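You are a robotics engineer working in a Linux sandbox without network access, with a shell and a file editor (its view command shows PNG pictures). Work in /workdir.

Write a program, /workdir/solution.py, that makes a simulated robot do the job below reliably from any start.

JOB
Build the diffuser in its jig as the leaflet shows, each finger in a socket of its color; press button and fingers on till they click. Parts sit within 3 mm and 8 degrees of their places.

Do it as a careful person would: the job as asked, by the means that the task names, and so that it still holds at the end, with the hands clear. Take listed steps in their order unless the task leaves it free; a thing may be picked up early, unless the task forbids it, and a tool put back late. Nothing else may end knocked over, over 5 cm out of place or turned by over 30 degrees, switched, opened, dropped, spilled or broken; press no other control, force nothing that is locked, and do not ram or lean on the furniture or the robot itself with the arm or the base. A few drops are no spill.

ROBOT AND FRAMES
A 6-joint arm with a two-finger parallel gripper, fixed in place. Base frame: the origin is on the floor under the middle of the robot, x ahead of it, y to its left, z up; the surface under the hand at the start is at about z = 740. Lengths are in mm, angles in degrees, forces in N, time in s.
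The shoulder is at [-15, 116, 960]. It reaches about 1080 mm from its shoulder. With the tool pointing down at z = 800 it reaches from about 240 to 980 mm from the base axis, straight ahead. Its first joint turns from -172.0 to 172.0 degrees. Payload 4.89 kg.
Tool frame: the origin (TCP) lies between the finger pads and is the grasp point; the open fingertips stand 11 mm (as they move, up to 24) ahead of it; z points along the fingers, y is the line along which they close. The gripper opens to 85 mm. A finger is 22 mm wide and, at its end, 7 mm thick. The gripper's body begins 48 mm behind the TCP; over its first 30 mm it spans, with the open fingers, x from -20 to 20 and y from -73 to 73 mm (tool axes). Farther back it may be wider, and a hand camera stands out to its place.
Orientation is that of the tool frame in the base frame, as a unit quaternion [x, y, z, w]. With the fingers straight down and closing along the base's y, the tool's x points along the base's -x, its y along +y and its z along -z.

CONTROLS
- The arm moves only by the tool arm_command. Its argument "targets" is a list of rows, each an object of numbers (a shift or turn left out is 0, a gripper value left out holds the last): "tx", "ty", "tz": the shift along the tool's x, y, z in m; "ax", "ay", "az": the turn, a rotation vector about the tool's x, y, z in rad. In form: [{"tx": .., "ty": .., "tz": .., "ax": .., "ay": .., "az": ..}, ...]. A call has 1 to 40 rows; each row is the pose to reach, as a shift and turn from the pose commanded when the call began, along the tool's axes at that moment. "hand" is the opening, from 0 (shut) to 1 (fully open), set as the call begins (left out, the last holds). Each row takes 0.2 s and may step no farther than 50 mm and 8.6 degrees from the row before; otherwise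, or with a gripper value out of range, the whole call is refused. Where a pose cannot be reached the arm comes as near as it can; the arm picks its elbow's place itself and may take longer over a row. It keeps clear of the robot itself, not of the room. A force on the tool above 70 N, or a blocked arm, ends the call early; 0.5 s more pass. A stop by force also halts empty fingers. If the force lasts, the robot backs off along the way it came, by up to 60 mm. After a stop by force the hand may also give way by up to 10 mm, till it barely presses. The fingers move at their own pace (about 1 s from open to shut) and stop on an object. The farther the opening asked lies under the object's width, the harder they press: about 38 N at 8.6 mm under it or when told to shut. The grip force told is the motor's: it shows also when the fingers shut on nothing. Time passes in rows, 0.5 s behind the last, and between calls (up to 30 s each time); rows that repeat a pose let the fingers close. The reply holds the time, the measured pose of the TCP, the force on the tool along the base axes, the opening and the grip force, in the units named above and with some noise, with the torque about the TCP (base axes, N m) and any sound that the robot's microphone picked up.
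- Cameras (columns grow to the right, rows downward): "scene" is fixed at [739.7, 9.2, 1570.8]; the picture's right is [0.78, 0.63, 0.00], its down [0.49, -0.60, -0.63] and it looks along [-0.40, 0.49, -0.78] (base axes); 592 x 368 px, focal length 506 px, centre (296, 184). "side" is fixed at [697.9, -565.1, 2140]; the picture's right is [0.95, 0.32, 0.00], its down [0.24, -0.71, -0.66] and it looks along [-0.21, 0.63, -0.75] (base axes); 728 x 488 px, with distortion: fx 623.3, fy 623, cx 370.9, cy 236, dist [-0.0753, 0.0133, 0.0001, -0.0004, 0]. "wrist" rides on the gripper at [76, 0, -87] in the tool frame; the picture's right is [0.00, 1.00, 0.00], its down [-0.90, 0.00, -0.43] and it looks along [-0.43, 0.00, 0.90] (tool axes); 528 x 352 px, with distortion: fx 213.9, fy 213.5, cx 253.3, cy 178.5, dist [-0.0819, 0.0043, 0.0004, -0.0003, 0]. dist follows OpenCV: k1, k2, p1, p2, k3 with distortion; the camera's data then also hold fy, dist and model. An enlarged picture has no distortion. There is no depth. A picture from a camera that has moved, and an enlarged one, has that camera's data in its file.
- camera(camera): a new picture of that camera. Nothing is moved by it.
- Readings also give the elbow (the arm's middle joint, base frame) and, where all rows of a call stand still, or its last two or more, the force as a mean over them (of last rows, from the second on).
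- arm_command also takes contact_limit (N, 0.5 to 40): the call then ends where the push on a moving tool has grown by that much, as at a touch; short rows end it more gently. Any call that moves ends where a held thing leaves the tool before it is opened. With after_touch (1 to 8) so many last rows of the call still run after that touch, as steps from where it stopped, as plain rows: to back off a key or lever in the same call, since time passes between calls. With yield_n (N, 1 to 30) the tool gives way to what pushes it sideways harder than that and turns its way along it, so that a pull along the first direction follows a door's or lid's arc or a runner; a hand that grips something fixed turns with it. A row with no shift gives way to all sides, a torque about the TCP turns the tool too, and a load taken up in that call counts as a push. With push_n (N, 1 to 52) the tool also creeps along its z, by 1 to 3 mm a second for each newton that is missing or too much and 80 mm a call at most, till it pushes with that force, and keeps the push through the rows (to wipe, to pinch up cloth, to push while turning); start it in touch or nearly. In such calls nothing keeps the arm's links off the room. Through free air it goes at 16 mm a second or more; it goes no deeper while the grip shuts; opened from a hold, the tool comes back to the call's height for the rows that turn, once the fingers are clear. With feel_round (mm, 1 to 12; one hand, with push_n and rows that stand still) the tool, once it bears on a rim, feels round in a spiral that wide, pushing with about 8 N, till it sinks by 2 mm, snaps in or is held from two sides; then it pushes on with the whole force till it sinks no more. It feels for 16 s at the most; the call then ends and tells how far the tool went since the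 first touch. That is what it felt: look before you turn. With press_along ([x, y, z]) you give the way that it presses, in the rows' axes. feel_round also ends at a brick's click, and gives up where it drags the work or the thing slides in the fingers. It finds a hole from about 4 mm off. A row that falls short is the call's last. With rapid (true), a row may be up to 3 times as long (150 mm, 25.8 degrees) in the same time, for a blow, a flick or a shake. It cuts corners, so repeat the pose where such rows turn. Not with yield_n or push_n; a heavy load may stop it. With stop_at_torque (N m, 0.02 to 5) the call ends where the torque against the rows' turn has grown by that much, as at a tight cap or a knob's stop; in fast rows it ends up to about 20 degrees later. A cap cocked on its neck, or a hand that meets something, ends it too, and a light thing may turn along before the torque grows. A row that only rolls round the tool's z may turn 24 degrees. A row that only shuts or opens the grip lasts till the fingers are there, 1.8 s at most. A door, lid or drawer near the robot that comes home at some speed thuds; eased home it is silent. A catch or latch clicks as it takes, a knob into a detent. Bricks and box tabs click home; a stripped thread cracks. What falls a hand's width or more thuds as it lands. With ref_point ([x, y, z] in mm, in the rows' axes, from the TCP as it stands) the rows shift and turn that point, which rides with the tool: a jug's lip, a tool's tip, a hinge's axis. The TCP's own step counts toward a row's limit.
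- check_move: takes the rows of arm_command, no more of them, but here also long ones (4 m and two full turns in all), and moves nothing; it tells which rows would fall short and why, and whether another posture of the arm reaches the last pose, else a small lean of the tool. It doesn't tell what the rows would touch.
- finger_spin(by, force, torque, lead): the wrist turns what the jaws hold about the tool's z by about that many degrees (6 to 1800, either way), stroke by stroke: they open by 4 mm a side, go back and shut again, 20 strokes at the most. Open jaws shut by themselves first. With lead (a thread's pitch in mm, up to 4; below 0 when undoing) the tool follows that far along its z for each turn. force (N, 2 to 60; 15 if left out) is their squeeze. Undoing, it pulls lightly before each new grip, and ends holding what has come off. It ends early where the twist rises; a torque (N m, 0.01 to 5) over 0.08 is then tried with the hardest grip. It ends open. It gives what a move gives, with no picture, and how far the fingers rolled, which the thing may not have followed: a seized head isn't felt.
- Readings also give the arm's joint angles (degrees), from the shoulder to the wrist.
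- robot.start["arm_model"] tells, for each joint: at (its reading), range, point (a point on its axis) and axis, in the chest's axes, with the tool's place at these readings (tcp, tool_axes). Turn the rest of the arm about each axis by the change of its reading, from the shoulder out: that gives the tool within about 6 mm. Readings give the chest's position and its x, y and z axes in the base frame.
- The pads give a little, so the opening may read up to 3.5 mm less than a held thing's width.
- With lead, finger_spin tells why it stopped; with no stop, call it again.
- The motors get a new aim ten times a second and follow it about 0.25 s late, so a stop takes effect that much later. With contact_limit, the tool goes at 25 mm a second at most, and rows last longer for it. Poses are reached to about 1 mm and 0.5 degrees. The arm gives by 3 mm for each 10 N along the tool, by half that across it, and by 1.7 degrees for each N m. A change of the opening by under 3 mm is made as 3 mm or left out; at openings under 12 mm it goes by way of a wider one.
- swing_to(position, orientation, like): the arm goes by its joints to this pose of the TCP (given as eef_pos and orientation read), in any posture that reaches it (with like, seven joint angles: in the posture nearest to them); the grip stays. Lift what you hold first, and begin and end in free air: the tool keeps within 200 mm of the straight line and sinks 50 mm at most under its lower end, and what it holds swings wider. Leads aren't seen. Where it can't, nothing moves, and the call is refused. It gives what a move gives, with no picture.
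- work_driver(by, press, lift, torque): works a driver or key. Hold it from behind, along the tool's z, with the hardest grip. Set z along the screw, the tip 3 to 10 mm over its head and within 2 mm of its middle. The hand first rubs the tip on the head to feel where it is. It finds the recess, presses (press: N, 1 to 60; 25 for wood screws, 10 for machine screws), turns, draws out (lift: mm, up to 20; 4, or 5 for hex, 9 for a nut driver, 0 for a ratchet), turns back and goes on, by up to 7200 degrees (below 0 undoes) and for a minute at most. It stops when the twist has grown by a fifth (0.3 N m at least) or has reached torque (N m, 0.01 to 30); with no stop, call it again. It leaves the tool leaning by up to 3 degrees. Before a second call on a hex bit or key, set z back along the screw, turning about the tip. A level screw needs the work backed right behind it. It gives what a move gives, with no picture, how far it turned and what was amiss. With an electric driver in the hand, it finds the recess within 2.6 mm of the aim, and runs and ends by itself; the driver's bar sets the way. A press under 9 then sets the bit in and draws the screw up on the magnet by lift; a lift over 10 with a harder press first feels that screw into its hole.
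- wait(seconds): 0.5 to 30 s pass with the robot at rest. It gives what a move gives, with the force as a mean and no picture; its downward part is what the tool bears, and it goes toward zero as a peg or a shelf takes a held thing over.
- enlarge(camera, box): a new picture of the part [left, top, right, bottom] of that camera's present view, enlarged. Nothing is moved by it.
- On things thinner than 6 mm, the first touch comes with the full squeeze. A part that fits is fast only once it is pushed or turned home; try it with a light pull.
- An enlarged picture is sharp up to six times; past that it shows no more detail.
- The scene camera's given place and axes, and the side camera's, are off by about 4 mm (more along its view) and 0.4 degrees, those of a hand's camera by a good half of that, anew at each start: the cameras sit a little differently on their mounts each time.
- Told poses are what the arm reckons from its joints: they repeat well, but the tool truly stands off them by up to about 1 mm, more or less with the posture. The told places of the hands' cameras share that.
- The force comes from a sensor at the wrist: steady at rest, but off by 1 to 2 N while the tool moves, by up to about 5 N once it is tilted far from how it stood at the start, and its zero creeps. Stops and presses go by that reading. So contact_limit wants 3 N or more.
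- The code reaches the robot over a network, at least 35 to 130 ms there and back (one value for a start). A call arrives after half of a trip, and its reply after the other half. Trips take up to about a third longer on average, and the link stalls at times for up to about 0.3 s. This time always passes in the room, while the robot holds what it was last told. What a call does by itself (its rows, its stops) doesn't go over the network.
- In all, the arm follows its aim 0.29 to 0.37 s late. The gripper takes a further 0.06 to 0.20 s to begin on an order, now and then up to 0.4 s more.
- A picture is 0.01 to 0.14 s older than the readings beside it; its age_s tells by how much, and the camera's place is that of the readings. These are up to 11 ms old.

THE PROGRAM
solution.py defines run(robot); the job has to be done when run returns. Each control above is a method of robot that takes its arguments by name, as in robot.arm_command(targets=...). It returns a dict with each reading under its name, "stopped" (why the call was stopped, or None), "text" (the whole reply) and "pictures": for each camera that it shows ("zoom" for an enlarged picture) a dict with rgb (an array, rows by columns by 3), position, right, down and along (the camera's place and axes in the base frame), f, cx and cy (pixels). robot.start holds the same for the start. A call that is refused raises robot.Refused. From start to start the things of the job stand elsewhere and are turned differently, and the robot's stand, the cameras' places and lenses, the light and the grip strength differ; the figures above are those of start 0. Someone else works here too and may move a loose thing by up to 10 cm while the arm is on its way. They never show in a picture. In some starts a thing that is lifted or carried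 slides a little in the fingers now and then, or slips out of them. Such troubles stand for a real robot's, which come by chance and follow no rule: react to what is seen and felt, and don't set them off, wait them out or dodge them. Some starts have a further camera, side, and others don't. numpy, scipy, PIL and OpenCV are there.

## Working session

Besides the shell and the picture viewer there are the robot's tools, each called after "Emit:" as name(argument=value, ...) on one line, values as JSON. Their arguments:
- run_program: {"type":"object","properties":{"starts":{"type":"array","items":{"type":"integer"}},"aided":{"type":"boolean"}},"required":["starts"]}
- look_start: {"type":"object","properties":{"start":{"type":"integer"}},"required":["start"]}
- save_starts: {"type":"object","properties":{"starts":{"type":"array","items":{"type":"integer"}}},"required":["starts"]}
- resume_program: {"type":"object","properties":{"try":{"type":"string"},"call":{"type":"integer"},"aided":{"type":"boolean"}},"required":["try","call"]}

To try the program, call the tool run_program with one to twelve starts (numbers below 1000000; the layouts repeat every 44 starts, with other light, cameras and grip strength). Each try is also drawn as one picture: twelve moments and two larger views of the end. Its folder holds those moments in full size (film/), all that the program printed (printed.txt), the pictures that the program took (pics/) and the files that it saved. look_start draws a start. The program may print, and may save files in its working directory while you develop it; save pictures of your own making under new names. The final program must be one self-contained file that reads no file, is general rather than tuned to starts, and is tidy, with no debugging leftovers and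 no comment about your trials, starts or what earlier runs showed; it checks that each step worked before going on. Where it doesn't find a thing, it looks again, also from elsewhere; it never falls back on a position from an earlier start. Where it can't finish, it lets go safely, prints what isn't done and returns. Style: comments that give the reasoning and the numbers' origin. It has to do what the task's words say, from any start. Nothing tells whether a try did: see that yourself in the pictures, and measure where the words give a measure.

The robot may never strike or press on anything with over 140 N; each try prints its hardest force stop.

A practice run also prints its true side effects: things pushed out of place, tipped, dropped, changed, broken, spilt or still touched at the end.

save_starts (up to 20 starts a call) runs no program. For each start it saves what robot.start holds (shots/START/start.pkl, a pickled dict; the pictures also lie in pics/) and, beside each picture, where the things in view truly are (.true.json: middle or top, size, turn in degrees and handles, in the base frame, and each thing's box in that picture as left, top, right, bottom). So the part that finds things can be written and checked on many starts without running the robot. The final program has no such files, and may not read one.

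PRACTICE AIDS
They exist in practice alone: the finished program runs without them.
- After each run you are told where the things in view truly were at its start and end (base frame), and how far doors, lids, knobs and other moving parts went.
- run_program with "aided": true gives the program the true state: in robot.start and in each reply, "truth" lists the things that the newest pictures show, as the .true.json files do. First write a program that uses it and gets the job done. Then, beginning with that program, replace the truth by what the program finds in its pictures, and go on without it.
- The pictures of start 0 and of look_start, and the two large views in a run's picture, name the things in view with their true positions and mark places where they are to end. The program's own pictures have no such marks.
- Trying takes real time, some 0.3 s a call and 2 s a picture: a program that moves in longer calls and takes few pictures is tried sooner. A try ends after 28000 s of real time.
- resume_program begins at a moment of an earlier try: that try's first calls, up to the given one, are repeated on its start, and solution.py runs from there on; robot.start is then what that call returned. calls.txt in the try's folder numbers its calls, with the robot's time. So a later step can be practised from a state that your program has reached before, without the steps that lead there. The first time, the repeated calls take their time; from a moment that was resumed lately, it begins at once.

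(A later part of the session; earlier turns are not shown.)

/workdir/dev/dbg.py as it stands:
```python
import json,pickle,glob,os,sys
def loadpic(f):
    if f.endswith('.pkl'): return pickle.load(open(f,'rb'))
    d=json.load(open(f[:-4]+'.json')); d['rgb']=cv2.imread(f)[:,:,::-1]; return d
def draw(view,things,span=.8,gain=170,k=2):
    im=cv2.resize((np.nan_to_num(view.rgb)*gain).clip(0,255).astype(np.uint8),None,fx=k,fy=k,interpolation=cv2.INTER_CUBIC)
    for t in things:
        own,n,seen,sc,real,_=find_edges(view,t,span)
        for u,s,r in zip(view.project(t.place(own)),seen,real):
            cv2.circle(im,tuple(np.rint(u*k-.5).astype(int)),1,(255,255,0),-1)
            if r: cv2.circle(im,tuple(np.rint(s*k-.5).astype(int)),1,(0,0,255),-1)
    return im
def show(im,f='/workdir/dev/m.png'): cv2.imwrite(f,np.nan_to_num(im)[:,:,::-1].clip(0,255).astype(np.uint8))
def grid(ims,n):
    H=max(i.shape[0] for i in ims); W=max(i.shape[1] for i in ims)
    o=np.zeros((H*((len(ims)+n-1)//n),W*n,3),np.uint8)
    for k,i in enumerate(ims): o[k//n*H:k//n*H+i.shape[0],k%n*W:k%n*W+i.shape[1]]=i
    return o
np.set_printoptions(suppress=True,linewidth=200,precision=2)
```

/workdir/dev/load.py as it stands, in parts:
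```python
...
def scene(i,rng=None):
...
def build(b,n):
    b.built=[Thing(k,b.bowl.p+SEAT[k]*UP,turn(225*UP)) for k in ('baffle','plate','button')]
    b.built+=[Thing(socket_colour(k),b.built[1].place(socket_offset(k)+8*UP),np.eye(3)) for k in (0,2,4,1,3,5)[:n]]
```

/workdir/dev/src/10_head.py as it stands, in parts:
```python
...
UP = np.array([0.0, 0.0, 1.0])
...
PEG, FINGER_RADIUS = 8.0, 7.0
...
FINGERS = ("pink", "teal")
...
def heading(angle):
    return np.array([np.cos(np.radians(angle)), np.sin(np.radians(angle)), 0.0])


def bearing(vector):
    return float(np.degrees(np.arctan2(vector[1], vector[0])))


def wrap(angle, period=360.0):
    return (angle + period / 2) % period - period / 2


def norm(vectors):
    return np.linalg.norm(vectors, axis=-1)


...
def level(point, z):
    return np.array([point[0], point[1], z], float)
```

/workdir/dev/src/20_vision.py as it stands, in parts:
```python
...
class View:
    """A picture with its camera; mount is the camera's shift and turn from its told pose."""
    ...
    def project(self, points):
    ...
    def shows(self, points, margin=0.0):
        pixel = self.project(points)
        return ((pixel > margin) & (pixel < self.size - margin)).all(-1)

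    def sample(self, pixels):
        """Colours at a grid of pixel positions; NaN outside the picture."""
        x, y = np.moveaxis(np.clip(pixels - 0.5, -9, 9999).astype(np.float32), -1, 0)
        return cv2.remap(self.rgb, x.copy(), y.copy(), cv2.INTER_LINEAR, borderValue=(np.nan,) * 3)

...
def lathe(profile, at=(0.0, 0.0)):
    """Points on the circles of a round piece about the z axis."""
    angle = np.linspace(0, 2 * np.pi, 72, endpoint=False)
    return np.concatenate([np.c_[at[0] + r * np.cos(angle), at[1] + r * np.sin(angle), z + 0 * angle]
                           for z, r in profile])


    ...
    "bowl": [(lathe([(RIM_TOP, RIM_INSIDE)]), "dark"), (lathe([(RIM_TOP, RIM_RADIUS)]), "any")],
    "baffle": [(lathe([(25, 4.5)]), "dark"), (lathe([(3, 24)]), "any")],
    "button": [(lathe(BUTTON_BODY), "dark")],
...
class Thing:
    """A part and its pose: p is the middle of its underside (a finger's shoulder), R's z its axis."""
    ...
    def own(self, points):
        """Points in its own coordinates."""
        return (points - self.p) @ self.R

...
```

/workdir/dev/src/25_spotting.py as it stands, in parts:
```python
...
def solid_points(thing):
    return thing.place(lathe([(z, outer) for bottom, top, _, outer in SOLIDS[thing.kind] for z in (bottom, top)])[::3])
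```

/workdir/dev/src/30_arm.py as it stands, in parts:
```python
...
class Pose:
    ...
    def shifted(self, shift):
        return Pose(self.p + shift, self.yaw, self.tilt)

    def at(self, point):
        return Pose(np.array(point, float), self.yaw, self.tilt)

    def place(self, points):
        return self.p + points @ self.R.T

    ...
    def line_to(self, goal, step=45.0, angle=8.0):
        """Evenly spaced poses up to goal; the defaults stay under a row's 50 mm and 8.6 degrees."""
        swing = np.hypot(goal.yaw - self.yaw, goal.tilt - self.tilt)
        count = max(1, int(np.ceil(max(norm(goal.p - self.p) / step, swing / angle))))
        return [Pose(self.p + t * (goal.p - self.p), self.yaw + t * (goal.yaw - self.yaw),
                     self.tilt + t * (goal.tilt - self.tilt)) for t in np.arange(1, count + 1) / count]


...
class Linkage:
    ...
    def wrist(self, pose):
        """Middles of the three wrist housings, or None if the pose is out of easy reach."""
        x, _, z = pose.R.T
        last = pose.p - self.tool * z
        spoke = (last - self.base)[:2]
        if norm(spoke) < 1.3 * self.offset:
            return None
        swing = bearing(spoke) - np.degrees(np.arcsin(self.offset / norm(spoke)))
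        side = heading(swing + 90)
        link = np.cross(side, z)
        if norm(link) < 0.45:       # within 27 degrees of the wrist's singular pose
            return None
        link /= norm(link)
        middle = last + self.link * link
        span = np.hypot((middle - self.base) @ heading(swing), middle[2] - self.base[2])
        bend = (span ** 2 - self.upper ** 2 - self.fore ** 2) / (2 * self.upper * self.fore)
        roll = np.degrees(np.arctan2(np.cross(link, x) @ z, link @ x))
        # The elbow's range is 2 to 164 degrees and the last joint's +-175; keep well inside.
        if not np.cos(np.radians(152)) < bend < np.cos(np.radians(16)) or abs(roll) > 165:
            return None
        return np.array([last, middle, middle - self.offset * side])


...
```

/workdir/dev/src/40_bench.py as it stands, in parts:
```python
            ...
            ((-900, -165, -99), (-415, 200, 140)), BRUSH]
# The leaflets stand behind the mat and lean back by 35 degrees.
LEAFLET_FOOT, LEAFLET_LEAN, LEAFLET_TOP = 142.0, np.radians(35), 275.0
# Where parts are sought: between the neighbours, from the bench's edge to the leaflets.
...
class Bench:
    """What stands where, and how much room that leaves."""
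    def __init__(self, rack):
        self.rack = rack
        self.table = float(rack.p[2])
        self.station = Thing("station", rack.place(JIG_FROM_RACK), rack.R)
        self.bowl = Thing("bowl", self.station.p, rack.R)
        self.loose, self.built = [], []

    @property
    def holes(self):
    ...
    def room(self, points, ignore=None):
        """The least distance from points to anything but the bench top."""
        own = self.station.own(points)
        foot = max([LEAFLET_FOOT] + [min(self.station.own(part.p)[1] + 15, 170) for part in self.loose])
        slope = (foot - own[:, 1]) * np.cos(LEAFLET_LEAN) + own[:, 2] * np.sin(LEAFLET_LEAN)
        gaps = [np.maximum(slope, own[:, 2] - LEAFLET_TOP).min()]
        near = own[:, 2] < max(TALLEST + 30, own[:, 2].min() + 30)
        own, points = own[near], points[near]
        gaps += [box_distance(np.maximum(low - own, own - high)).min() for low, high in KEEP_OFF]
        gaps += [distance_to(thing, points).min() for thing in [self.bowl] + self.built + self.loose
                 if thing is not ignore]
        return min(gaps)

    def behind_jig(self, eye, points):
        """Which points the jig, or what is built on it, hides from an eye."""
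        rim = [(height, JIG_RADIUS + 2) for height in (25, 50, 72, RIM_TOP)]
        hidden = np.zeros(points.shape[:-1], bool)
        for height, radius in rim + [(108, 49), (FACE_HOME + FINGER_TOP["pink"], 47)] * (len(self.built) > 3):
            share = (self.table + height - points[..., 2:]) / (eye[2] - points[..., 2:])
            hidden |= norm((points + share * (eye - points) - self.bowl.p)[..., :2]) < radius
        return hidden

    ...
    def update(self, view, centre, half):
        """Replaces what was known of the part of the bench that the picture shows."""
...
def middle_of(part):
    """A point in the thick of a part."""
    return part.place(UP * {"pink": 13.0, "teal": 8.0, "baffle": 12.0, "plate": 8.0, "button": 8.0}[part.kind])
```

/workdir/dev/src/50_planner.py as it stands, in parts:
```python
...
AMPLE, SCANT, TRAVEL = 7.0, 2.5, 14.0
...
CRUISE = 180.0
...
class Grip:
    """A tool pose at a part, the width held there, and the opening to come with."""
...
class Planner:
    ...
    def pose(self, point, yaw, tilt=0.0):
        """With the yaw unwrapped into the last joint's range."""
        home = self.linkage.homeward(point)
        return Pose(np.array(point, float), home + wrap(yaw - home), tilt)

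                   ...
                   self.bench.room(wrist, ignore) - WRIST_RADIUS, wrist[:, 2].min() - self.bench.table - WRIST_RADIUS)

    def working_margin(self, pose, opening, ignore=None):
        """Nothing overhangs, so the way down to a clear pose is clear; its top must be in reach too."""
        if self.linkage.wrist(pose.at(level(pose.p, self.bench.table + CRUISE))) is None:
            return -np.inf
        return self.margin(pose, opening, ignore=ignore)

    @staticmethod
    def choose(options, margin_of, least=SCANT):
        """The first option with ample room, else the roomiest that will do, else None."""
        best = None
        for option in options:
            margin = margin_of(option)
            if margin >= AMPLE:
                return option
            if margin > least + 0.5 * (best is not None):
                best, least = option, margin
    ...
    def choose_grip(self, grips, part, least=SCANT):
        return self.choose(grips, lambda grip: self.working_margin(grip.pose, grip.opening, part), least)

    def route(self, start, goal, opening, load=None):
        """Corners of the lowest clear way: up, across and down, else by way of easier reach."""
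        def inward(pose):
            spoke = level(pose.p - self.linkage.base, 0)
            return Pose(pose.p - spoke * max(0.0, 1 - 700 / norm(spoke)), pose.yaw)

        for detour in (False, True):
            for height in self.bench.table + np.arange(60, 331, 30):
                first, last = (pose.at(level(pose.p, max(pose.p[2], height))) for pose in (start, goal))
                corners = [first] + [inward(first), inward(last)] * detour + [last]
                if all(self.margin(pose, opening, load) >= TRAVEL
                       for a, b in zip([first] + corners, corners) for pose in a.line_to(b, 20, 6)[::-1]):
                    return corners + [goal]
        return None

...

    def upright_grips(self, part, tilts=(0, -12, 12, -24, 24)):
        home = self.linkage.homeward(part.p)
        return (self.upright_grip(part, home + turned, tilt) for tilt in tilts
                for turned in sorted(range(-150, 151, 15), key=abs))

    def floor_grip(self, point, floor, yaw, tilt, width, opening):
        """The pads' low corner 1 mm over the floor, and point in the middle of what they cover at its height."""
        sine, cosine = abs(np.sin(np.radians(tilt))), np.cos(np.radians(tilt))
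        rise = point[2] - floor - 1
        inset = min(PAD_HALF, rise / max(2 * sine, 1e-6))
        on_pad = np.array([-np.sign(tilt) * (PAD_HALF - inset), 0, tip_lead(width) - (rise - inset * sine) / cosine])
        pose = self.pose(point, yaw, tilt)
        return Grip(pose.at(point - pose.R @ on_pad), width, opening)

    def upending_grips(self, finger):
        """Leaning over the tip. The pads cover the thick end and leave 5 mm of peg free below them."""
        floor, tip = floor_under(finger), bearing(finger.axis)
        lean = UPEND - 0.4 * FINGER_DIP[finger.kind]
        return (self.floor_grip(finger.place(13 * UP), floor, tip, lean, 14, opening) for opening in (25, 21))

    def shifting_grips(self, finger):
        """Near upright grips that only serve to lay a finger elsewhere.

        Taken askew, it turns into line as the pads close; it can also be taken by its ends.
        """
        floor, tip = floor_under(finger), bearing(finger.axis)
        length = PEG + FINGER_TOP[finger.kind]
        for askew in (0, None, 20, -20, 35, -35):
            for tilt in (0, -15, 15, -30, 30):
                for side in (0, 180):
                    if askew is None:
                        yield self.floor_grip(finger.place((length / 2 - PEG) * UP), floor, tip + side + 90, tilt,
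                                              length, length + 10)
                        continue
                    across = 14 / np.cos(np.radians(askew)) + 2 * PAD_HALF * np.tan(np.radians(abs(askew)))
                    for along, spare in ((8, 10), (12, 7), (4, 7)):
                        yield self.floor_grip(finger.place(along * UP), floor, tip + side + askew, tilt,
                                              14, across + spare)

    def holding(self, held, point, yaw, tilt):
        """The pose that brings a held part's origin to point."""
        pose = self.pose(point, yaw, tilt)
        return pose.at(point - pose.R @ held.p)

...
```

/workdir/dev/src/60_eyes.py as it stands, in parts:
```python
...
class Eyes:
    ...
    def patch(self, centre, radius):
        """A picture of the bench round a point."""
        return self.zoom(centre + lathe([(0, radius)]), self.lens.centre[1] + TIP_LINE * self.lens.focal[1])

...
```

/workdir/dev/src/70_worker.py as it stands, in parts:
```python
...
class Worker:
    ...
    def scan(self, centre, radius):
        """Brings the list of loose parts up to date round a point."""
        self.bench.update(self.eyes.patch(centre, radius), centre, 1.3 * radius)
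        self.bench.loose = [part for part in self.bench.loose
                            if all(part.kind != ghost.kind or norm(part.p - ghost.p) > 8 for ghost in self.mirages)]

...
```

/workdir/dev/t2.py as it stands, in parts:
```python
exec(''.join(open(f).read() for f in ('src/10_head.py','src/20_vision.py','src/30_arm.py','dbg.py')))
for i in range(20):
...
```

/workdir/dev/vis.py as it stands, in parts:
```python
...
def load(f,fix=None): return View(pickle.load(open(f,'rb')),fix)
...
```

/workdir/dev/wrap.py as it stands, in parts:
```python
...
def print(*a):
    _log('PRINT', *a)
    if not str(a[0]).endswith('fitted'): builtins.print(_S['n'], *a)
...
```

```bash
cd /workdir/runs/010_start0; cut -c1-230 log.txt | head -150 | sed 's/stopped in row/row/'
```

```text
[ 16   23.7] calib [-0.22 -0.65  4.44 -0.08 -0.05 -0.11] <rack [528.01 414.7  739.73] ax[0. 0. 1.] x-45 m0.00> 0.07859867824221922 [162.88 167.99 158.8 ]
[ 16   23.7] survey [(150, -190), (150, 50), (0, 115), (-130, 50), (-110, -190)]
[ 18   27.8]   loose [('teal', 73, -162), ('baffle', -47, -145)]
[ 20   30.7]   loose [('teal', 73, -162), ('baffle', -47, -145), ('pink', 237, 53), ('pink', 98, 70), ('pink', 19, 129), ('teal', 152, 126)]
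[ 22   33.4]   loose [('teal', 73, -162), ('baffle', -47, -145), ('pink', 237, 53), ('plate', -160, 40), ('pink', 99, 70), ('pink', 18, 128), ('teal', 152, 124)]
[ 24   36.0]   loose [('teal', 73, -162), ('baffle', -47, -145), ('pink', 237, 53), ('pink', 99, 70), ('teal', 152, 124), ('plate', -160, 40), ('pink', 17, 128), ('teal', -134, -72)]
[ 26   39.1]   loose [('pink', 237, 53), ('pink', 99, 70), ('teal', 152, 124), ('plate', -160, 40), ('pink', 17, 128), ('teal', 73, -162), ('teal', -133, -71), ('button', -106, -235), ('baffle', -47, -146)]
[ 28   42.1]   track <bowl [457.02 555.78 739.81] ax[-0. -0.  1.] x-45 m1.00> d [ 1.  -0.7  0.1] dax [ 0. -0.] true-own [-1.  -0.8  0.2] tilt 0 yaw -45.0
[ 28   42.1] fit_on_post baffle
[ 30   44.4]   loose [('pink', 237, 53), ('pink', 99, 70), ('teal', 152, 124), ('plate', -160, 40), ('pink', 17, 128), ('teal', 73, -162), ('teal', -132, -74), ('button', -106, -235), ('baffle', -48, -146)]
[ 31   44.4]   track <baffle [320.33 487.86 739.74] ax[-0. -0.  1.] x0 m1.00> d [ 0.3 -0.   0. ] dax [-0. -0.] true-own [-1.3 -0.9 -0.2] tilt 0 yaw -5.0
[ 31   44.4] pick <baffle [320.33 487.86 739.74] ax[-0. -0.  1.] x0 m1.00> G(P([320.33 487.86 770.8 ] 234 0.0) 16 27)
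[ 32   44.4]     . {'hand': 0.32} [338.6, 521.8, 900.6] F [-0.5, -0.5, 0.0] w 27.1 0.1 []
[ 34   48.9]   track <baffle [320.3  487.9  739.77] ax[-0. -0.  1.] x0 m1.00> d [-0.  0.  0.] dax [-0. -0.] true-own [-1.3 -0.9 -0.3] tilt 0 yaw -5.0
[ 35   48.9]     . {'contact_limit': 5.0} [320.5, 487.4, 771.2] F [-0.2, -0.1, -0.1] w 27.1 0.1 []
[ 35   51.0]     centred [ 0.17 -0.46]
[ 36   51.0]     . {'hand': 0.0} [320.5, 487.4, 771.2] F [-0.1, -0.1, 0.2] w 15.6 37.9 []
[ 39   58.7]   track <baffle [455.61 553.81 870.92] ax[-0.06 -0.06  1.  ] x46 m0.70> d [-2.  -0.1  4.6] dax [-0.08  0.  ] true-own [ 1.1  0.9 -4.4] tilt 0 yaw -13.0
[ 40   60.3]     centred [-0.17 -0.36]
[ 40   60.3] push_in P([459.67 558.66 822.96] 226 4.6) False
[ 41   60.3]     . {'contact_limit': 5.0} [459.1, 558.0, 858.8] F [-0.2, -1.0, -0.4] w 15.1 37.9 ['row 8']
[ 42   62.6]     . {'contact_limit': 10.0} [459.1, 558.1, 827.2] F [-2.3, -2.5, 0.4] w 14.9 38.4 ['row 14']
[ 42   65.9] let_go 75.5
[ 43   65.9]     . {'hand': 0.29} [459.1, 558.1, 827.3] F [-0.2, 0.0, 0.3] w 24.7 0.0 []
[ 46   71.1]   track <baffle [457.78 556.24 797.31] ax[ 0. -0.  1.] x-135 m0.92> d [-0.9  0.2  1. ] dax [0. 0.] true-own [-0.8 -1.2 -0.8] tilt 0 yaw -19.0
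[ 46   71.1]   track <bowl [457.45 556.18 739.88] ax[-0. -0.  1.] x-45 m1.00> d [0.  0.6 0.1] dax [-0. -0.] true-own [-0.4 -1.2  0.1] tilt 0 yaw -45.0
[ 46   71.1] PRINT air baffle fitted
[ 46   71.1] fit_on_post plate
[ 48   73.4]   loose [('pink', 237, 53), ('pink', 99, 70), ('teal', 152, 124), ('pink', 17, 128), ('teal', 73, -162), ('teal', -132, -74), ('button', -106, -235), ('plate', -159, 40)]
[ 49   73.4]   track <plate [372.79 698.08 739.85] ax[-0. -0.  1.] x-146 m1.00> d [-0.2  0.2  0.1] dax [0. 0.] true-own [-0.8 -1.1  0.2] tilt 0 yaw -56.0
[ 49   73.4] pick <plate [372.79 698.08 739.85] ax[-0. -0.  1.] x-146 m1.00> G(P([372.79 698.08 774.6 ] 238 0.0) 24 35)
[ 50   73.4]     . {'hand': 0.41} [399.0, 726.7, 899.7] F [-0.3, -0.8, 0.1] w 34.8 0.1 []
[ 52   76.8]   track <plate [373.05 698.03 740.02] ax[-0. -0.  1.] x-146 m1.00> d [-0.2  0.2  0.2] dax [0. 0.] true-own [-1. -1. -0.] tilt 0 yaw -56.0
[ 53   76.8]     . {'contact_limit': 5.0} [372.9, 698.0, 774.2] F [-0.4, -0.2, 0.7] w 34.8 0.1 []
[ 53   78.8]     centred [ 0.11 -0.08]
[ 54   78.8]     . {'hand': 0.0} [372.9, 698.0, 774.4] F [-0.1, -0.4, 1.3] w 23.5 37.8 []
[ 57   86.0]   track <plate [458.31 555.62 866.32] ax[0. 0. 1.] x-135 m1.00> d [-0.4  0.7  0.6] dax [-0.  0.] true-own [-1.3 -0.7 -0.3] tilt 0 yaw -45.0
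[ 58   87.6]     centred [0.25 0.02]
[ 58   87.6] push_in P([457.45 556.18 853.43] 248 0.1) False
[ 59   87.6]     . {'contact_limit': 5.0} [457.7, 556.5, 853.3] F [0.3, -0.2, 0.8] w 23.5 37.8 ['row 10']
[ 59   90.6] let_go 53.0
[ 60   90.6]     . {'hand': 0.38} [457.7, 556.5, 853.3] F [0.3, -0.2, 0.5] w 32.9 0.0 []
[ 63   95.4]   track <plate [458.34 556.36 819.51] ax[0. 0. 1.] x-135 m1.00> d [-0.8  0.5  0.6] dax [-0. -0.] true-own [-1.4 -1.4 -0.5] tilt 0 yaw -45.0
[ 63   95.4]   track <bowl [457.68 556.18 739.95] ax[-0. -0.  1.] x-45 m1.00> d [0.2 0.2 0.1] dax [ 0. -0.] true-own [-0.7 -1.1  0. ] tilt 0 yaw -45.0
[ 63   95.4]   track <plate [458.35 556.38 819.43] ax[0. 0. 1.] x-135 m1.00> d [-0.8  0.5  0.6] dax [-0.  0.] true-own [-1.3 -1.4 -0.4] tilt 0 yaw -45.0
[ 63   95.4] PRINT face plate fitted
[ 63   95.4] fit_on_post button
[ 65   98.1]   loose [('pink', 237, 53), ('pink', 99, 70), ('teal', 152, 124), ('pink', 17, 128), ('teal', 73, -162), ('teal', -132, -74), ('button', -106, -235)]
[ 66   98.1]   track <button [215.55 465.5  739.72] ax[-0. -0.  1.] x0 m0.79> d [ 0.  -0.6 -0. ] dax [-0. -0.] true-own [-1.6 -1.5  0.6] tilt 0 yaw 72.0
[ 66   98.1] pick <button [215.55 465.5  739.72] ax[-0. -0.  1.] x0 m0.79> G(P([215.55 465.5  767.08] 244 0.0) 22 33)
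[ 68  101.0]   track <button [215.57 465.51 739.73] ax[-0.  0.  1.] x-0 m0.87> d [0. 0. 0.] dax [0. 0.] true-own [-1.6 -1.5  0.6] tilt 0 yaw 72.0
[ 69  101.0]     . {'contact_limit': 5.0} [215.7, 465.4, 766.9] F [0.0, -0.8, 0.6] w 32.9 0.0 []
[ 69  103.0]     centred [ 0.15 -0.1 ]
[ 70  103.0]     . {'hand': 0.0} [215.7, 465.4, 766.4] F [-0.2, -0.5, 0.2] w 21.6 37.9 []
[ 73  110.0]   track <button [457.54 555.54 868.12] ax[0. 0. 1.] x46 m0.65> d [-0.2 -0.4  2.5] dax [ 0. -0.] true-own [-1.6 -0.6  0.2] tilt 0 yaw 59.0
[ 74  111.6]     centred [0.16 0.2 ]
[ 74  111.6] push_in P([457.44 556.5  865.63] 226 -0.3) True
[ 75  111.6]     . {'contact_limit': 5.0} [457.4, 556.8, 867.0] F [-0.2, -0.5, 1.5] w 21.1 37.9 ['row 5']
[ 76  113.3]     . {'contact_limit': 26.0} [457.6, 556.8, 864.8] F [0.2, -0.5, 1.3] w 21.1 38.0 ['heard: snap', 'row 12']
[ 76  116.3] let_go 30.5
[ 77  116.3]     . {'hand': 0.36} [457.5, 556.7, 864.5] F [0.2, -0.5, 0.2] w 30.5 0.1 []
[ 80  120.8]   track <button [457.25 556.47 841.44] ax[-0. -0.  1.] x-135 m0.86> d [ 0.1 -0.5 -0. ] dax [0. 0.] true-own [-1.2 -0.5 -0.1] tilt 0 yaw 59.0
[ 80  120.8]   track <bowl [457.02 556.21 739.94] ax[-0. -0.  1.] x-45 m1.00> d [-0.5 -0.4 -0. ] dax [-0.  0.] true-own [-1.  -0.2  0.1] tilt 0 yaw -46.0
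[ 80  120.8]   track <plate [457.44 556.5  819.26] ax[0. 0. 1.] x-136 m1.00> d [ 0.6 -0.7 -0.2] dax [-0. -0.] true-own [-1.4 -0.5 -0.3] tilt 0 yaw -46.0
[ 80  120.8] PRINT centre button fitted
[ 80  120.8] fit_finger 0
[ 82  123.8]   loose [('pink', 17, 128), ('teal', 73, -162), ('teal', -132, -74), ('pink', 237, 53), ('pink', 98, 72), ('teal', 152, 125)]
[ 83  123.8]   track <pink [664.86 414.23 747.75] ax[-0.24  0.97 -0.09] x-80 m0.95> d [ 0.  -1.2 -0.2] dax [0.   0.07] true-own [-1.5 -0.6  0.5] tilt 95 yaw 38.0
[ 83  123.8] pick <pink [664.86 414.23 747.75] ax[-0.24  0.97 -0.09] x-80 m0.95> G(P([659.6  435.08 765.99] 104 -42.0) 14 25)
[ 84  123.8]     . {'hand': 0.29} [688.1, 454.2, 899.6] F [-0.2, -0.3, 0.3] w 24.5 0.0 []
[ 86  130.7]   track <pink [664.63 413.16 747.85] ax[-0.24  0.97 -0.09] x-80 m1.00> d [-0.   0.5 -1. ] dax [ 0. -0.] true-own [-1.3  0.5  0.4] tilt 95 yaw 38.0
[ 87  130.7]     . {'contact_limit': 5.0} [659.6, 435.3, 766.1] F [3.3, 1.8, -0.9] w 24.5 0.1 []
[ 87  132.7]     centred [0.   0.22]
[ 88  132.7]     . {'hand': 0.0} [659.6, 435.3, 766.1] F [3.6, 1.8, -0.9] w 13.7 37.8 []
[ 89  135.9] stand_in_rack
[ 91  141.3]   track <pink [510.51 362.48 773.04] ax[ 0.02 -0.04  1.  ] x-76 m0.63> d [-0.9  0.5 -0.1] dax [0.04 0.  ] true-own [-0.7 -0.9  0.2] tilt 2 yaw -61.0
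[ 92  142.9]     centred [-0.29  0.17]
[ 93  142.9]     . {'contact_limit': 3.5} [515.1, 342.2, 779.7] F [-4.4, -0.4, -0.3] w 13.7 37.1 ['row 4']
[ 95  146.7]     centred [-0.2  -0.07]
[ 96  146.7]     . {'contact_limit': 3.5} [514.9, 344.0, 780.6] F [-3.9, -0.1, 0.4] w 13.7 37.9 ['row 4']
[ 98  150.5]     centred [-0.28 -0.29]
[ 99  150.5]     . {'contact_limit': 3.5} [515.1, 340.7, 779.2] F [-4.9, 0.1, -0.4] w 13.7 38.2 ['row 5']
[101  154.5]     centred [-0.05  0.16]
[102  154.5]     . {'contact_limit': 3.5} [513.4, 341.5, 775.4] F [-3.3, -0.6, 0.7] w 13.7 38.2 ['row 7']
[102  156.5] let_go 45
[103  156.5]     . {'hand': 0.27} [512.7, 341.8, 775.2] F [-4.3, -0.2, -0.3] w 22.3 0.0 []
[106  162.4]   loose [('pink', 17, 128), ('teal', -132, -74), ('pink', 98, 72), ('teal', 152, 125), ('pink', 176, -100), ('teal', 73, -162)]
[107  162.4]   track <pink [509.6  361.72 751.73] ax[-0. -0.  1.] x-0 m1.00> d [-0.7  0.   0. ] dax [-0. -0.] true-own [-1.6 -0.7  0.5] tilt 0 yaw -63.0
[107  162.4] pick <pink [509.6  361.72 751.73] ax[-0. -0.  1.] x-0 m1.00> G(P([509.6  361.72 778.81] 211 0.0) 14 25)
[108  162.4]     . {'hand': 0.29} [519.6, 324.2, 900.0] F [0.0, -0.1, -0.4] w 25.7 0.1 []
[110  168.5]   track <pink [509.42 361.39 751.73] ax[-0. -0.  1.] x-0 m1.00> d [-0.2 -0.3  0. ] dax [-0. -0.] true-own [-1.4 -0.4  0.5] tilt 0 yaw -63.0
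[111  168.5]     . {'contact_limit': 5.0} [509.3, 361.6, 778.7] F [-0.1, -0.3, 0.6] w 25.7 0.0 []
[111  171.3]     centred [-0.3  -0.12]
[112  171.3]     . {'hand': 0.0} [509.3, 361.6, 778.8] F [-0.1, -0.2, 0.7] w 13.9 38.3 []
[113  174.7] plug_in 0
[115  177.7]   track <bowl [457.33 556.45 740.01] ax[-0. -0.  1.] x-45 m1.00> d [0.1 0.4 0.1] dax [-0. -0.] true-own [-1.3 -0.4 -0. ] tilt 0 yaw -46.0
[115  177.7]   track <plate [457.74 556.71 819.49] ax[0. 0. 1.] x-136 m1.00> d [-0.4  0.1  0.2] dax [-0. -0.] true-own [-1.7 -0.7 -0.5] tilt 0 yaw -46.0
[117  180.6]   track <pink [428.95 529.16 849.06] ax[0. 0. 1.] x45 m0.69> d [ 0.2 -0.   0. ] dax [0. 0.] true-own [-1.  -1.2  0.1] tilt 1 yaw -51.0
[118  182.2]     centred [-0.34  0.4 ]
[118  182.2] push_in P([428.94 528.5  854.58] 224 -0.3) True
[119  182.2]     . {'contact_limit': 5.0} [428.6, 529.0, 855.3] F [-0.1, -0.4, 2.1] w 13.9 37.7 ['row 4']
[120  183.8]     . {'contact_limit': 26.0} [428.5, 529.1, 854.1] F [0.0, 0.2, 1.8] w 13.9 38.1 ['heard: snap', 'row 11']
[120  186.5] let_go 45
[121  186.5]     . {'hand': 0.27} [428.4, 529.3, 853.2] F [0.4, 0.0, 0.1] w 23.3 0.0 []
[124  191.5]   track <pink [429.78 528.01 827.51] ax[0. 0. 1.] x-136 m0.42> d [0.1 0.9 0. ] dax [-0. -0.] true-own [-1.8 -0.   0.7] tilt 0 yaw -51.0
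[124  191.5]   track <bowl [457.47 556.49 740.03] ax[-0. -0.  1.] x-45 m1.00> d [0.1 0.1 0. ] dax [-0. -0.] true-own [-1.4 -0.4 -0. ] tilt 0 yaw -46.0
[124  191.5]   track <plate [458.01 557.08 819.36] ax[-0.  0.  1.] x-136 m1.00> d [-0.4 -0.1 -0.1] dax [ 0. -0.] true-own [-1.  -1.1 -0.4] tilt 0 yaw -46.0
[124  191.5] PRINT long finger fitted
[124  191.5] fit_finger 2
[126  194.0]   loose [('teal', -132, -74), ('teal', 73, -162), ('pink', 99, 70), ('pink', 18, 129), ('teal', 152, 125)]
[127  194.0]   track <pink [579.04 549.41 747.75] ax[-0.22 -0.97 -0.09] x80 m0.97> d [-0.   0.6 -0.1] dax [ 0.   -0.05] true-own [-1.  -1.   0.4] tilt 95 yaw -103.0
[127  194.0] pick <pink [579.04 549.41 747.75] ax[-0.22 -0.97 -0.09] x80 m0.97> G(P([576.03 536.   762.53] 167 0.0) 44 54)
[128  194.0]     . {'hand': 0.63} [603.8, 565.6, 899.2] F [-0.8, -0.2, 0.6] w 54.5 0.1 []
[130  199.5]   track <pink [579.1  549.65 747.77] ax[-0.22 -0.97 -0.09] x80 m0.99> d [ 0.   0.  -0.2] dax [ 0. -0.] true-own [-1.1 -1.2  0.4] tilt 95 yaw -103.0
[131  199.5]     . {'contact_limit': 5.0} [576.0, 536.0, 762.0] F [-0.7, -0.2, 0.5] w 54.5 0.1 []
[131  201.5]     centred [-0.03 -0.  ]
[132  201.5]     . {'hand': 0.0} [576.1, 536.0, 762.4] F [-0.6, -0.1, 3.3] w 43.9 37.2 []
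[133  205.4] set_aside
[135  211.3]     . {'contact_limit': 4.0} [309.1, 395.0, 778.0] F [0.0, -0.3, 0.5] w 43.9 37.2 []
[135  213.2] let_go
[136  213.2]     . {'hand': 0.62} [309.1, 395.0, 778.0] F [-0.3, -0.3, 0.3] w 52.3 0.0 []
[139  218.0]   loose [('teal', -132, -74), ('pink', 18, 129), ('teal', 152, 125), ('pink', 10, -221), ('teal', 73, -162)]
[140  218.0]   track <pink [305.35 406.34 747.69] ax[ 0.15 -0.98 -0.09] x100 m0.98> d [0.  0.5 0.6] dax [ 0.   -0.02] true-own [-1.4 -0.8  0.5] tilt 95 yaw -157.0
[140  218.0] pick <pink [305.35 406.34 747.69] ax[ 0.15 -0.98 -0.09] x100 m0.98> G(P([308.58 385.08 765.93] 279 -42.0) 14 25)
[141  218.0]     . {'hand': 0.29} [347.8, 400.9, 899.2] F [0.1, 0.0, -0.4] w 24.5 0.0 []
[143  224.4]   track <pink [305.23 407.28 747.78] ax[ 0.15 -0.99 -0.09] x100 m0.98> d [-0.  0. -1.] dax [ 0. -0.] true-own [-1.3 -1.7  0.4] tilt 95 yaw -157.0
[144  224.4]     . {'contact_limit': 5.0} [308.3, 385.2, 765.5] F [-3.6, -0.5, 0.5] w 24.5 0.2 []
[144  226.4]     centred [-0.28  0.12]
[145  226.4]     . {'hand': 0.0} [308.3, 385.2, 765.6] F [-3.3, -0.5, 0.6] w 13.7 37.9 []
[146  229.5] stand_in_rack
[148  235.1]   track <pink [510.95 362.98 771.62] ax[0.01 0.02 1.  ] x69 m0.88> d [ 1.7 -0.3 -2. ] dax [ 0.02 -0.  ] true-own [-1.1 -1.2  0.6] tilt 1 yaw 80.0
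[149  236.5]     centred [-0.04 -0.4 ]
[150  236.5]     . {'contact_limit': 3.5} [516.1, 377.7, 775.9] F [4.2, 2.4, -0.7] w 13.7 37.8 ['row 7']
[150  238.5] let_go 45
[151  238.5]     . {'hand': 0.27} [516.1, 377.7, 775.9] F [4.1, 2.6, -1.7] w 22.3 0.1 []
[154  244.6]   loose [('teal', -132, -74), ('pink', 18, 129), ('teal', 152, 125), ('pink', 176, -100), ('teal', 73, -161)]
[155  244.6]   track <pink [510.36 361.16 751.73] ax[0. 0. 1.] x0 m1.00> d [ 0.1 -0.5  0. ] dax [0. 0.] true-own [-1.4 -1.2  0.5] tilt 0 yaw 80.0
[155  244.6] pick <pink [510.36 361.16 751.73] ax[0. 0. 1.] x0 m1.00> G(P([510.36 361.16 778.82] 211 0.0) 14 25)
[156  244.6]     . {'hand': 0.29} [523.8, 398.2, 900.7] F [-0.2, -0.2, 0.3] w 25.7 0.1 []
[158  248.8]   track <pink [510.13 360.58 751.73] ax[-0.  0.  1.] x0 m1.00> d [-0.2 -0.6  0. ] dax [-0. -0.] true-own [-1.1 -0.6  0.5] tilt 0 yaw 80.0
[159  248.8]     . {'contact_limit': 5.0} [510.5, 361.2, 778.9] F [-0.4, -0.4, 0.4] w 25.7 0.0 []
[159  251.7]     centred [0.14 0.04]
[160  251.7]     . {'hand': 0.0} [510.5, 361.2, 779.0] F [-0.3, -0.3, 0.8] w 13.9 37.7 []
[161  255.1] plug_in 2
[163  257.8]   track <bowl [457.25 556.71 740.12] ax[-0. -0.  1.] x-45 m0.98> d [-0.3  0.   0.1] dax [-0. -0.] true-own [-1.2 -0.7 -0.1] tilt 0 yaw -46.0
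[163  257.8]   track <plate [457.84 556.99 819.59] ax[-0. -0.  1.] x-136 m1.00> d [ 0.2 -0.1  0.2] dax [ 0. -0.] true-own [-0.8 -1.  -0.6] tilt 0 yaw -46.0
[165  260.3]   track <pink [495.97 546.1  848.78] ax[ 0.02 -0.    1.  ] x-16 m0.47> d [-0.2  0.3 -0.6] dax [0.02 0.  ] true-own [-1.2 -0.1  1.4] tilt 0 yaw 33.0
[166  261.9]     centred [-0.18  0.28]
[166  261.9] push_in P([496.38 545.82 854.88] 164 0.2) True
[167  261.9]     . {'contact_limit': 5.0} [496.5, 546.1, 855.6] F [-0.1, 0.0, 1.5] w 13.9 37.9 ['row 4']
```

```bash
cd /workdir/dev; cat >> load.py <<'E'
def pic(run,n):
    d=pickle.load(open(glob.glob(f'/workdir/runs/{run:03d}_start*/p{n:03d}.pkl')[0] if isinstance(run,int) else f'/workdir/runs/{run}/p{n:03d}.pkl','rb')); d['rgb']=cv2.imdecode(d['rgb'],1)
    v=View(d,d['mount'],d['white']); v.tool=Thing('tool',*d['tool']); v.width=d['width']; v.truth=d['truth']; return v
def state(run,n=None):
    fs=sorted(glob.glob(f'/workdir/runs/{run}/s[0-9]*.pkl')); f=fs[-1] if n is None else [f for f in fs if int(f[-7:-4])<=n][-1]
    d=pickle.load(open(f,'rb')); b=Bench(Thing('rack',*d['rack'])); b.loose=[Thing(*x) for x in d['loose']]; b.built=[Thing(*x) for x in d.get('built',[])]; return b
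def ortho(v,b,us,vs,h=0,step=1.):
    u,w=np.meshgrid(np.arange(*us,step),np.arange(vs[1],vs[0],-step)); P=b.station.place(np.stack([u,w,0*u+h],-1))
    return (np.nan_to_num(v.sample(v.project(P)))*200).clip(0,255).astype(np.uint8)
def raw(v,g=200): return (np.nan_to_num(v.rgb)*g).clip(0,255).astype(np.uint8)
E
cat > t5.py <<'E'
exec(open('/workdir/dev/load.py').read())
ims=[]
b=state('010_start0')
for n in (20,22,24): ims.append(ortho(pic(10,n),b,(-260,260),(60,260)))
for r in ('009_start2','009_start11'):
    d=pickle.load(open(f'../runs/{r}/state.pkl','rb')); b=Bench(Thing('rack',*d['rack']))
    for n in (24,27,29): ims.append(ortho(View(loadpic(f'../runs/{r}/pics/{n:03d}_zoom.png'),d['mount'],d['white']),b,(-260,260),(60,260)))
for im in ims: im[260-142,::4]=(255,255,0); im[260-200,::4]=(255,255,0)
top=grid(ims,3)
bot=grid([raw(pic(10,n),260) for n in (39,57,73,91,117,124)],3)
show(grid([top,bot],1)[np.r_[0:600,708:1416]])
E
python3 t5.py
```

```text
(no output)
```

View /workdir/dev/m.png

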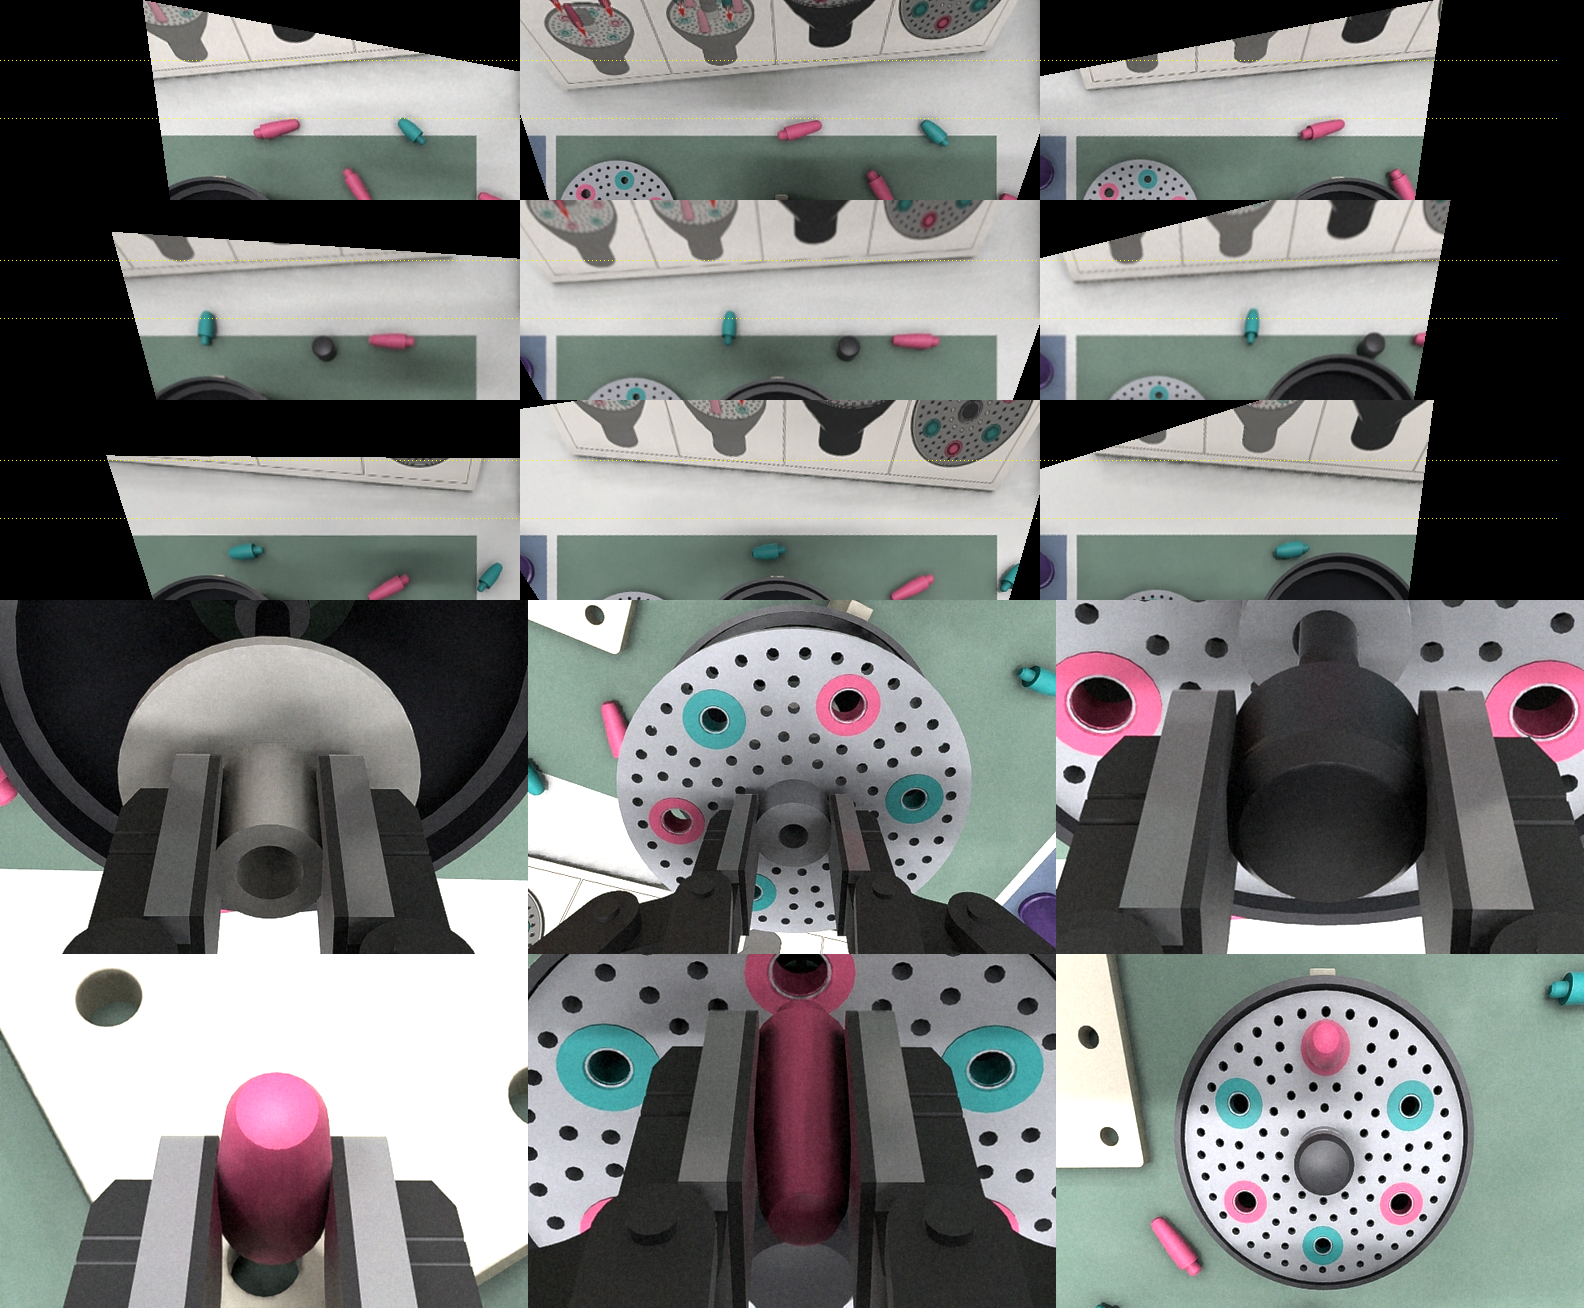

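```bash
cd /workdir/dev; python3 - <<'E'
p='src/20_vision.py'; s=open(p).read()
s=s.replace('''    "baffle": [(lathe([(25, 4.5)]), "dark"), (lathe([(3, 24)]), "any")],''','''    "baffle": [(lathe([(25, 4.5)]), "dark"), (lathe([(25, 8)]), "any"), (lathe([(0, 24), (3, 24)]), "any")],''')
open(p,'w').write(s)
p='src/40_bench.py'; s=open(p).read()
s=s.replace('''# The leaflets stand behind the mat and lean back by 35 degrees.
LEAFLET_FOOT, LEAFLET_LEAN, LEAFLET_TOP = 142.0, np.radians(35), 275.0''','''# The leaflets stand behind the mat and lean back by 35 degrees. Until the foot of the
# diffuser's has been seen, and for the neighbours', the mat's edge plus 25 mm stands for it.
LEAFLET_FOOT, LEAFLET_LEAN, LEAFLET_TOP, LEAFLET_HALF = 149.0, np.radians(35), 275.0, 185.0''')
s=s.replace('''        self.loose, self.built = [], []
''','''        self.loose, self.built = [], []
        self.foot = (0.0, LEAFLET_FOOT)     # the leaflet's foot, as slope and offset of a line
''')
s=s.replace('''        foot = max([LEAFLET_FOOT] + [min(self.station.own(part.p)[1] + 15, 170) for part in self.loose])
''','''        foot = np.where(abs(own[:, 0]) < LEAFLET_HALF, np.polyval(self.foot, own[:, 0]), LEAFLET_FOOT)
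''')
s=s.replace('''    def behind_jig(self''','''    def find_leaflet(self, view):
        """Its foot is the nearest thin dark line across the bare bench behind the mat."""
        x, y = np.meshgrid(np.arange(-150.0, 151, 4), np.arange(130.0, 240))
        feet = []
        for slope in np.arange(-0.2, 0.21, 0.01):
            green = view.sample(view.project(self.station.place(np.stack([x, y + slope * x, 0 * x], -1))))[..., 1]
            darkness = np.median(np.nan_to_num(1 - green[6:] / green[:-6]), axis=1)
            peaks = np.nonzero((darkness > 0.12) & (darkness >= ndimage.maximum_filter1d(darkness, 5)))[0]
            if len(peaks):
                feet.append((darkness[peaks[0]], slope, y[peaks[0] + 6, 0]))
        if feet:
            _, slope, offset = max(feet)
            self.foot = (slope, offset - 5)     # the printed frame, 4 mm in, may have been taken for it

    def behind_jig(self''')
open(p,'w').write(s)
p='src/70_worker.py'; s=open(p).read()
s=s.replace('''        self.bench.update(self.eyes.patch(centre, radius), centre, 1.3 * radius)
''','''        view = self.eyes.patch(centre, radius)
        if view.shows(self.bench.station.place(np.array([(-120.0, 220, 0), (120, 220, 0)]))).all():
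            self.bench.find_leaflet(view)
        self.bench.update(view, centre, 1.3 * radius)
''')
open(p,'w').write(s)
E
cat > t6.py <<'E'
exec(open('/workdir/dev/load.py').read())
b=state('010_start0')
for n in (20,22,24): b.foot=None; b.find_leaflet(pic(10,n)); print(b.foot,pic(10,n).shows(b.station.place(np.array([(-120.0, 220, 0), (120, 220, 0)]))))
for r in ('009_start2','009_start11'):
    d=pickle.load(open(f'../runs/{r}/state.pkl','rb')); b=Bench(Thing('rack',*d['rack']))
    for n in (24,27,29): b.foot=None; b.find_leaflet(View(loadpic(f'../runs/{r}/pics/{n:03d}_zoom.png'),d['mount'],d['white'])); print(b.foot)
o=[]
for i in range(20):
    s,b,P=scene(i); b.foot=None; b.find_leaflet(View(s['pictures']['wrist'],white=170.)); o.append(None if b.foot is None else np.round(b.foot,2).tolist())
print(o)
E
python3 t6.py
cat > t4.py <<'E'
exec(open('/workdir/dev/load.py').read())
import collections
rng=np.random.default_rng(0); C=collections.Counter()
for i in range(20):
    for rep in range(6):
        s,b,P=scene(i,rng); b.loose=[p for p in b.loose if p.kind in FINGERS]; b.foot=(rng.uniform(-.09,.09),185)
        for f in b.loose:
            if f.upright or b.room(solid_points(f),f)<1: continue
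            build(b,5)
            g=P.choose_grip(P.upending_grips(f),f,5)
            if g: C['direct']+=1; continue
            g=P.choose_grip(P.shifting_grips(f),f)
            if g is None:
                C['none']+=1; r=[]
                for nb in (3,0):
                    b.built=b.built[:nb]; r.append(P.choose_grip(P.shifting_grips(f),f) is not None)
                print(i,'none',b.station.own(middle_of(f))[:2].round(),round(wrap(bearing(f.axis)+45)),round(norm((f.p-P.linkage.base)[:2])),r)
            else: C['end' if g.width>20 else 'askew' if g.opening>25 else 'side', g.pose.tilt]+=1
print(C)
E
python3 t4.py
```

```text
(np.float64(0.09000000000000025), np.float64(186.0)) [False False]
(np.float64(0.09000000000000025), np.float64(184.0)) [ True  True]
(np.float64(0.09000000000000025), np.float64(185.0)) [False  True]
(np.float64(0.06000000000000022), np.float64(186.0))
(np.float64(0.06000000000000022), np.float64(186.0))
(np.float64(0.06000000000000022), np.float64(187.0))
(np.float64(-0.08999999999999991), np.float64(182.0))
(np.float64(-0.08999999999999991), np.float64(182.0))
(np.float64(-0.0799999999999999), np.float64(183.0))
[[0.09, 193.0], None, [0.06, 185.0], None, None, None, [0.07, 189.0], None, [0.02, 201.0], None, None, [0.15, 156.0], None, [0.2, 187.0], None, None, None, [0.07, 188.0], None, None]
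2 none [-51. 130.] 30 938 [False, False]
2 none [-51. 130.] -165 940 [False, False]
3 none [ 159. -125.] -173 551 [False, False]
3 none [ 159. -125.] -1 549 [False, False]
11 none [-12. 106.] 133 913 [False, False]
11 none [-13. 106.] 124 913 [False, False]
11 none [-13. 106.] -5 924 [False, False]
11 none [-12. 106.] -158 922 [False, False]
11 none [-13. 106.] 117 913 [False, False]
11 none [-13. 106.] 24 920 [False, False]
13 none [ 95. -40.] 121 726 [False, False]
Counter({'direct': 324, ('side', 0): 206, ('side', -15): 47, ('askew', 0): 23, ('end', -15): 18, ('end', 0): 16, ('side', -30): 11, 'none': 11, ('askew', -15): 9, ('end', -30): 6, ('askew', -30): 4, ('side', 15): 3, ('askew', 15): 3, ('side', 30): 2})
```

```bash
cd /workdir/dev; python3 - <<'E'
p='src/30_arm.py'; s=open(p).read()
s=s.replace("np.cos(np.radians(16)) or abs(roll) > 165","np.cos(np.radians(11)) or abs(roll) > 169").replace("keep well inside","keep inside")
open(p,'w').write(s)
p='src/50_planner.py'; s=open(p).read()
i=s.index('    def working_margin'); j=s.index('    @staticmethod\n    def choose(')
s=s[:i]+'''    def raised(self, pose, z):
        """pose lifted to z. Reach shrinks with height, so it is drawn in where it has to be."""
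        inward = level(self.linkage.base - pose.p, 0)
        for pull in range(0, 61, 6):
            lifted = pose.at(level(pose.p, max(pose.p[2], z)) + pull * inward / norm(inward))
            if self.linkage.wrist(lifted) is not None:
                break
        return lifted

    def lift_margin(self, pose, lifted, opening, load=None):
        """Nothing overhangs, so the way straight up is clear; a slanting one has to be checked."""
        if norm((lifted.p - pose.p)[:2]) < 1:
            return np.inf
        return min(self.margin(step, opening, load) for step in pose.line_to(lifted, 15))

    def working_margin(self, pose, opening, ignore=None):
        """The room at a pose and on the way up from it."""
        above = pose.shifted(45 * UP)
        margin = self.margin(pose, opening, ignore=ignore) if self.linkage.wrist(above) is not None else -np.inf
        if margin < SCANT:
            return margin
        return min(margin, self.lift_margin(above, self.raised(above, self.bench.table + CRUISE), opening))

'''+s[j:]
s=s.replace('''                first, last = (pose.at(level(pose.p, max(pose.p[2], height))) for pose in (start, goal))
''','''                first, last = self.raised(start, height), self.raised(goal, height)
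''')
s=s.replace('''                       for a, b in zip([first] + corners, corners) for pose in a.line_to(b, 20, 6)[::-1]):
                    return corners + [goal]''','''                       for a, b in zip([first] + corners, corners) for pose in a.line_to(b, 20, 6)[::-1]) \\
                        and all(self.lift_margin(*leg, opening, load) > 0 for leg in ((start, first), (goal, last))):
                    return corners + [goal]''')
s=s.replace("tilts=(0, -12, 12, -24, 24)","tilts=(0, -7, 7, -14, 14, -24, 24)").replace("range(-150, 151, 15), key=abs))","range(-165, 166, 15), key=abs))")
s=s.replace('''    def floor_grip(self, point, floor, yaw, tilt, width, opening):
        """The pads' low corner 1 mm over the floor, and point in the middle of what they cover at its height."""''','''    def floor_grip(self, point, floor, yaw, tilt, width, opening, shift=0.0):
        """The pads' low corner 1 mm over the floor, and point shift mm off the middle of what they cover."""''')
s=s.replace("return Grip(pose.at(point - pose.R @ on_pad), width, opening)","return Grip(pose.at(point - pose.R @ on_pad + shift * heading(yaw)), width, opening)")
i=s.index('        for askew in (0, None'); j=s.index('    def holding')
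s=s[:i]+'''        for by_ends, askew in ((False, 0), (True, 0), (False, 18), (False, -18), (True, 10), (True, -10),
                               (False, 35), (False, -35)):
            width, along = (length, length / 2 - PEG) if by_ends else (14, 8)
            across = width / np.cos(np.radians(askew)) + (6 if by_ends else 22) * np.tan(np.radians(abs(askew)))
            for tilt in (0, -6, 6, -13, 13, -22, 22, -32, 32):
                for side in (0, 180):
                    for shift, spare in ((0, 10), (6, 7), (-6, 7)):
                        yield self.floor_grip(finger.place(along * UP), floor, tip + side + askew + 90 * by_ends,
                                              tilt, width, across + spare, shift * (abs(tilt) < 20))

'''+s[j:]
open(p,'w').write(s)
E
time python3 t4.py
```

```text
11 none [-12. 106.] 133 913 [True, True]
11 none [-13. 106.] 124 913 [True, True]
11 none [-13. 106.] 117 913 [True, True]
13 none [ 95. -40.] 121 726 [False, False]
Counter({'direct': 341, ('side', 0): 199, ('side', -6): 40, ('end', 0): 23, ('side', -13): 15, ('end', -13): 12, ('end', -6): 11, ('side', -32): 9, ('side', 6): 7, ('side', -22): 4, ('askew', -13): 4, 'none': 4, ('side', 13): 4, ('end', 6): 3, ('askew', -6): 2, ('askew', -32): 2, ('askew', 13): 1, ('end', -22): 1, ('end', 13): 1})
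real	0m25.421s
user	0m25.400s
sys	0m0.132s
```

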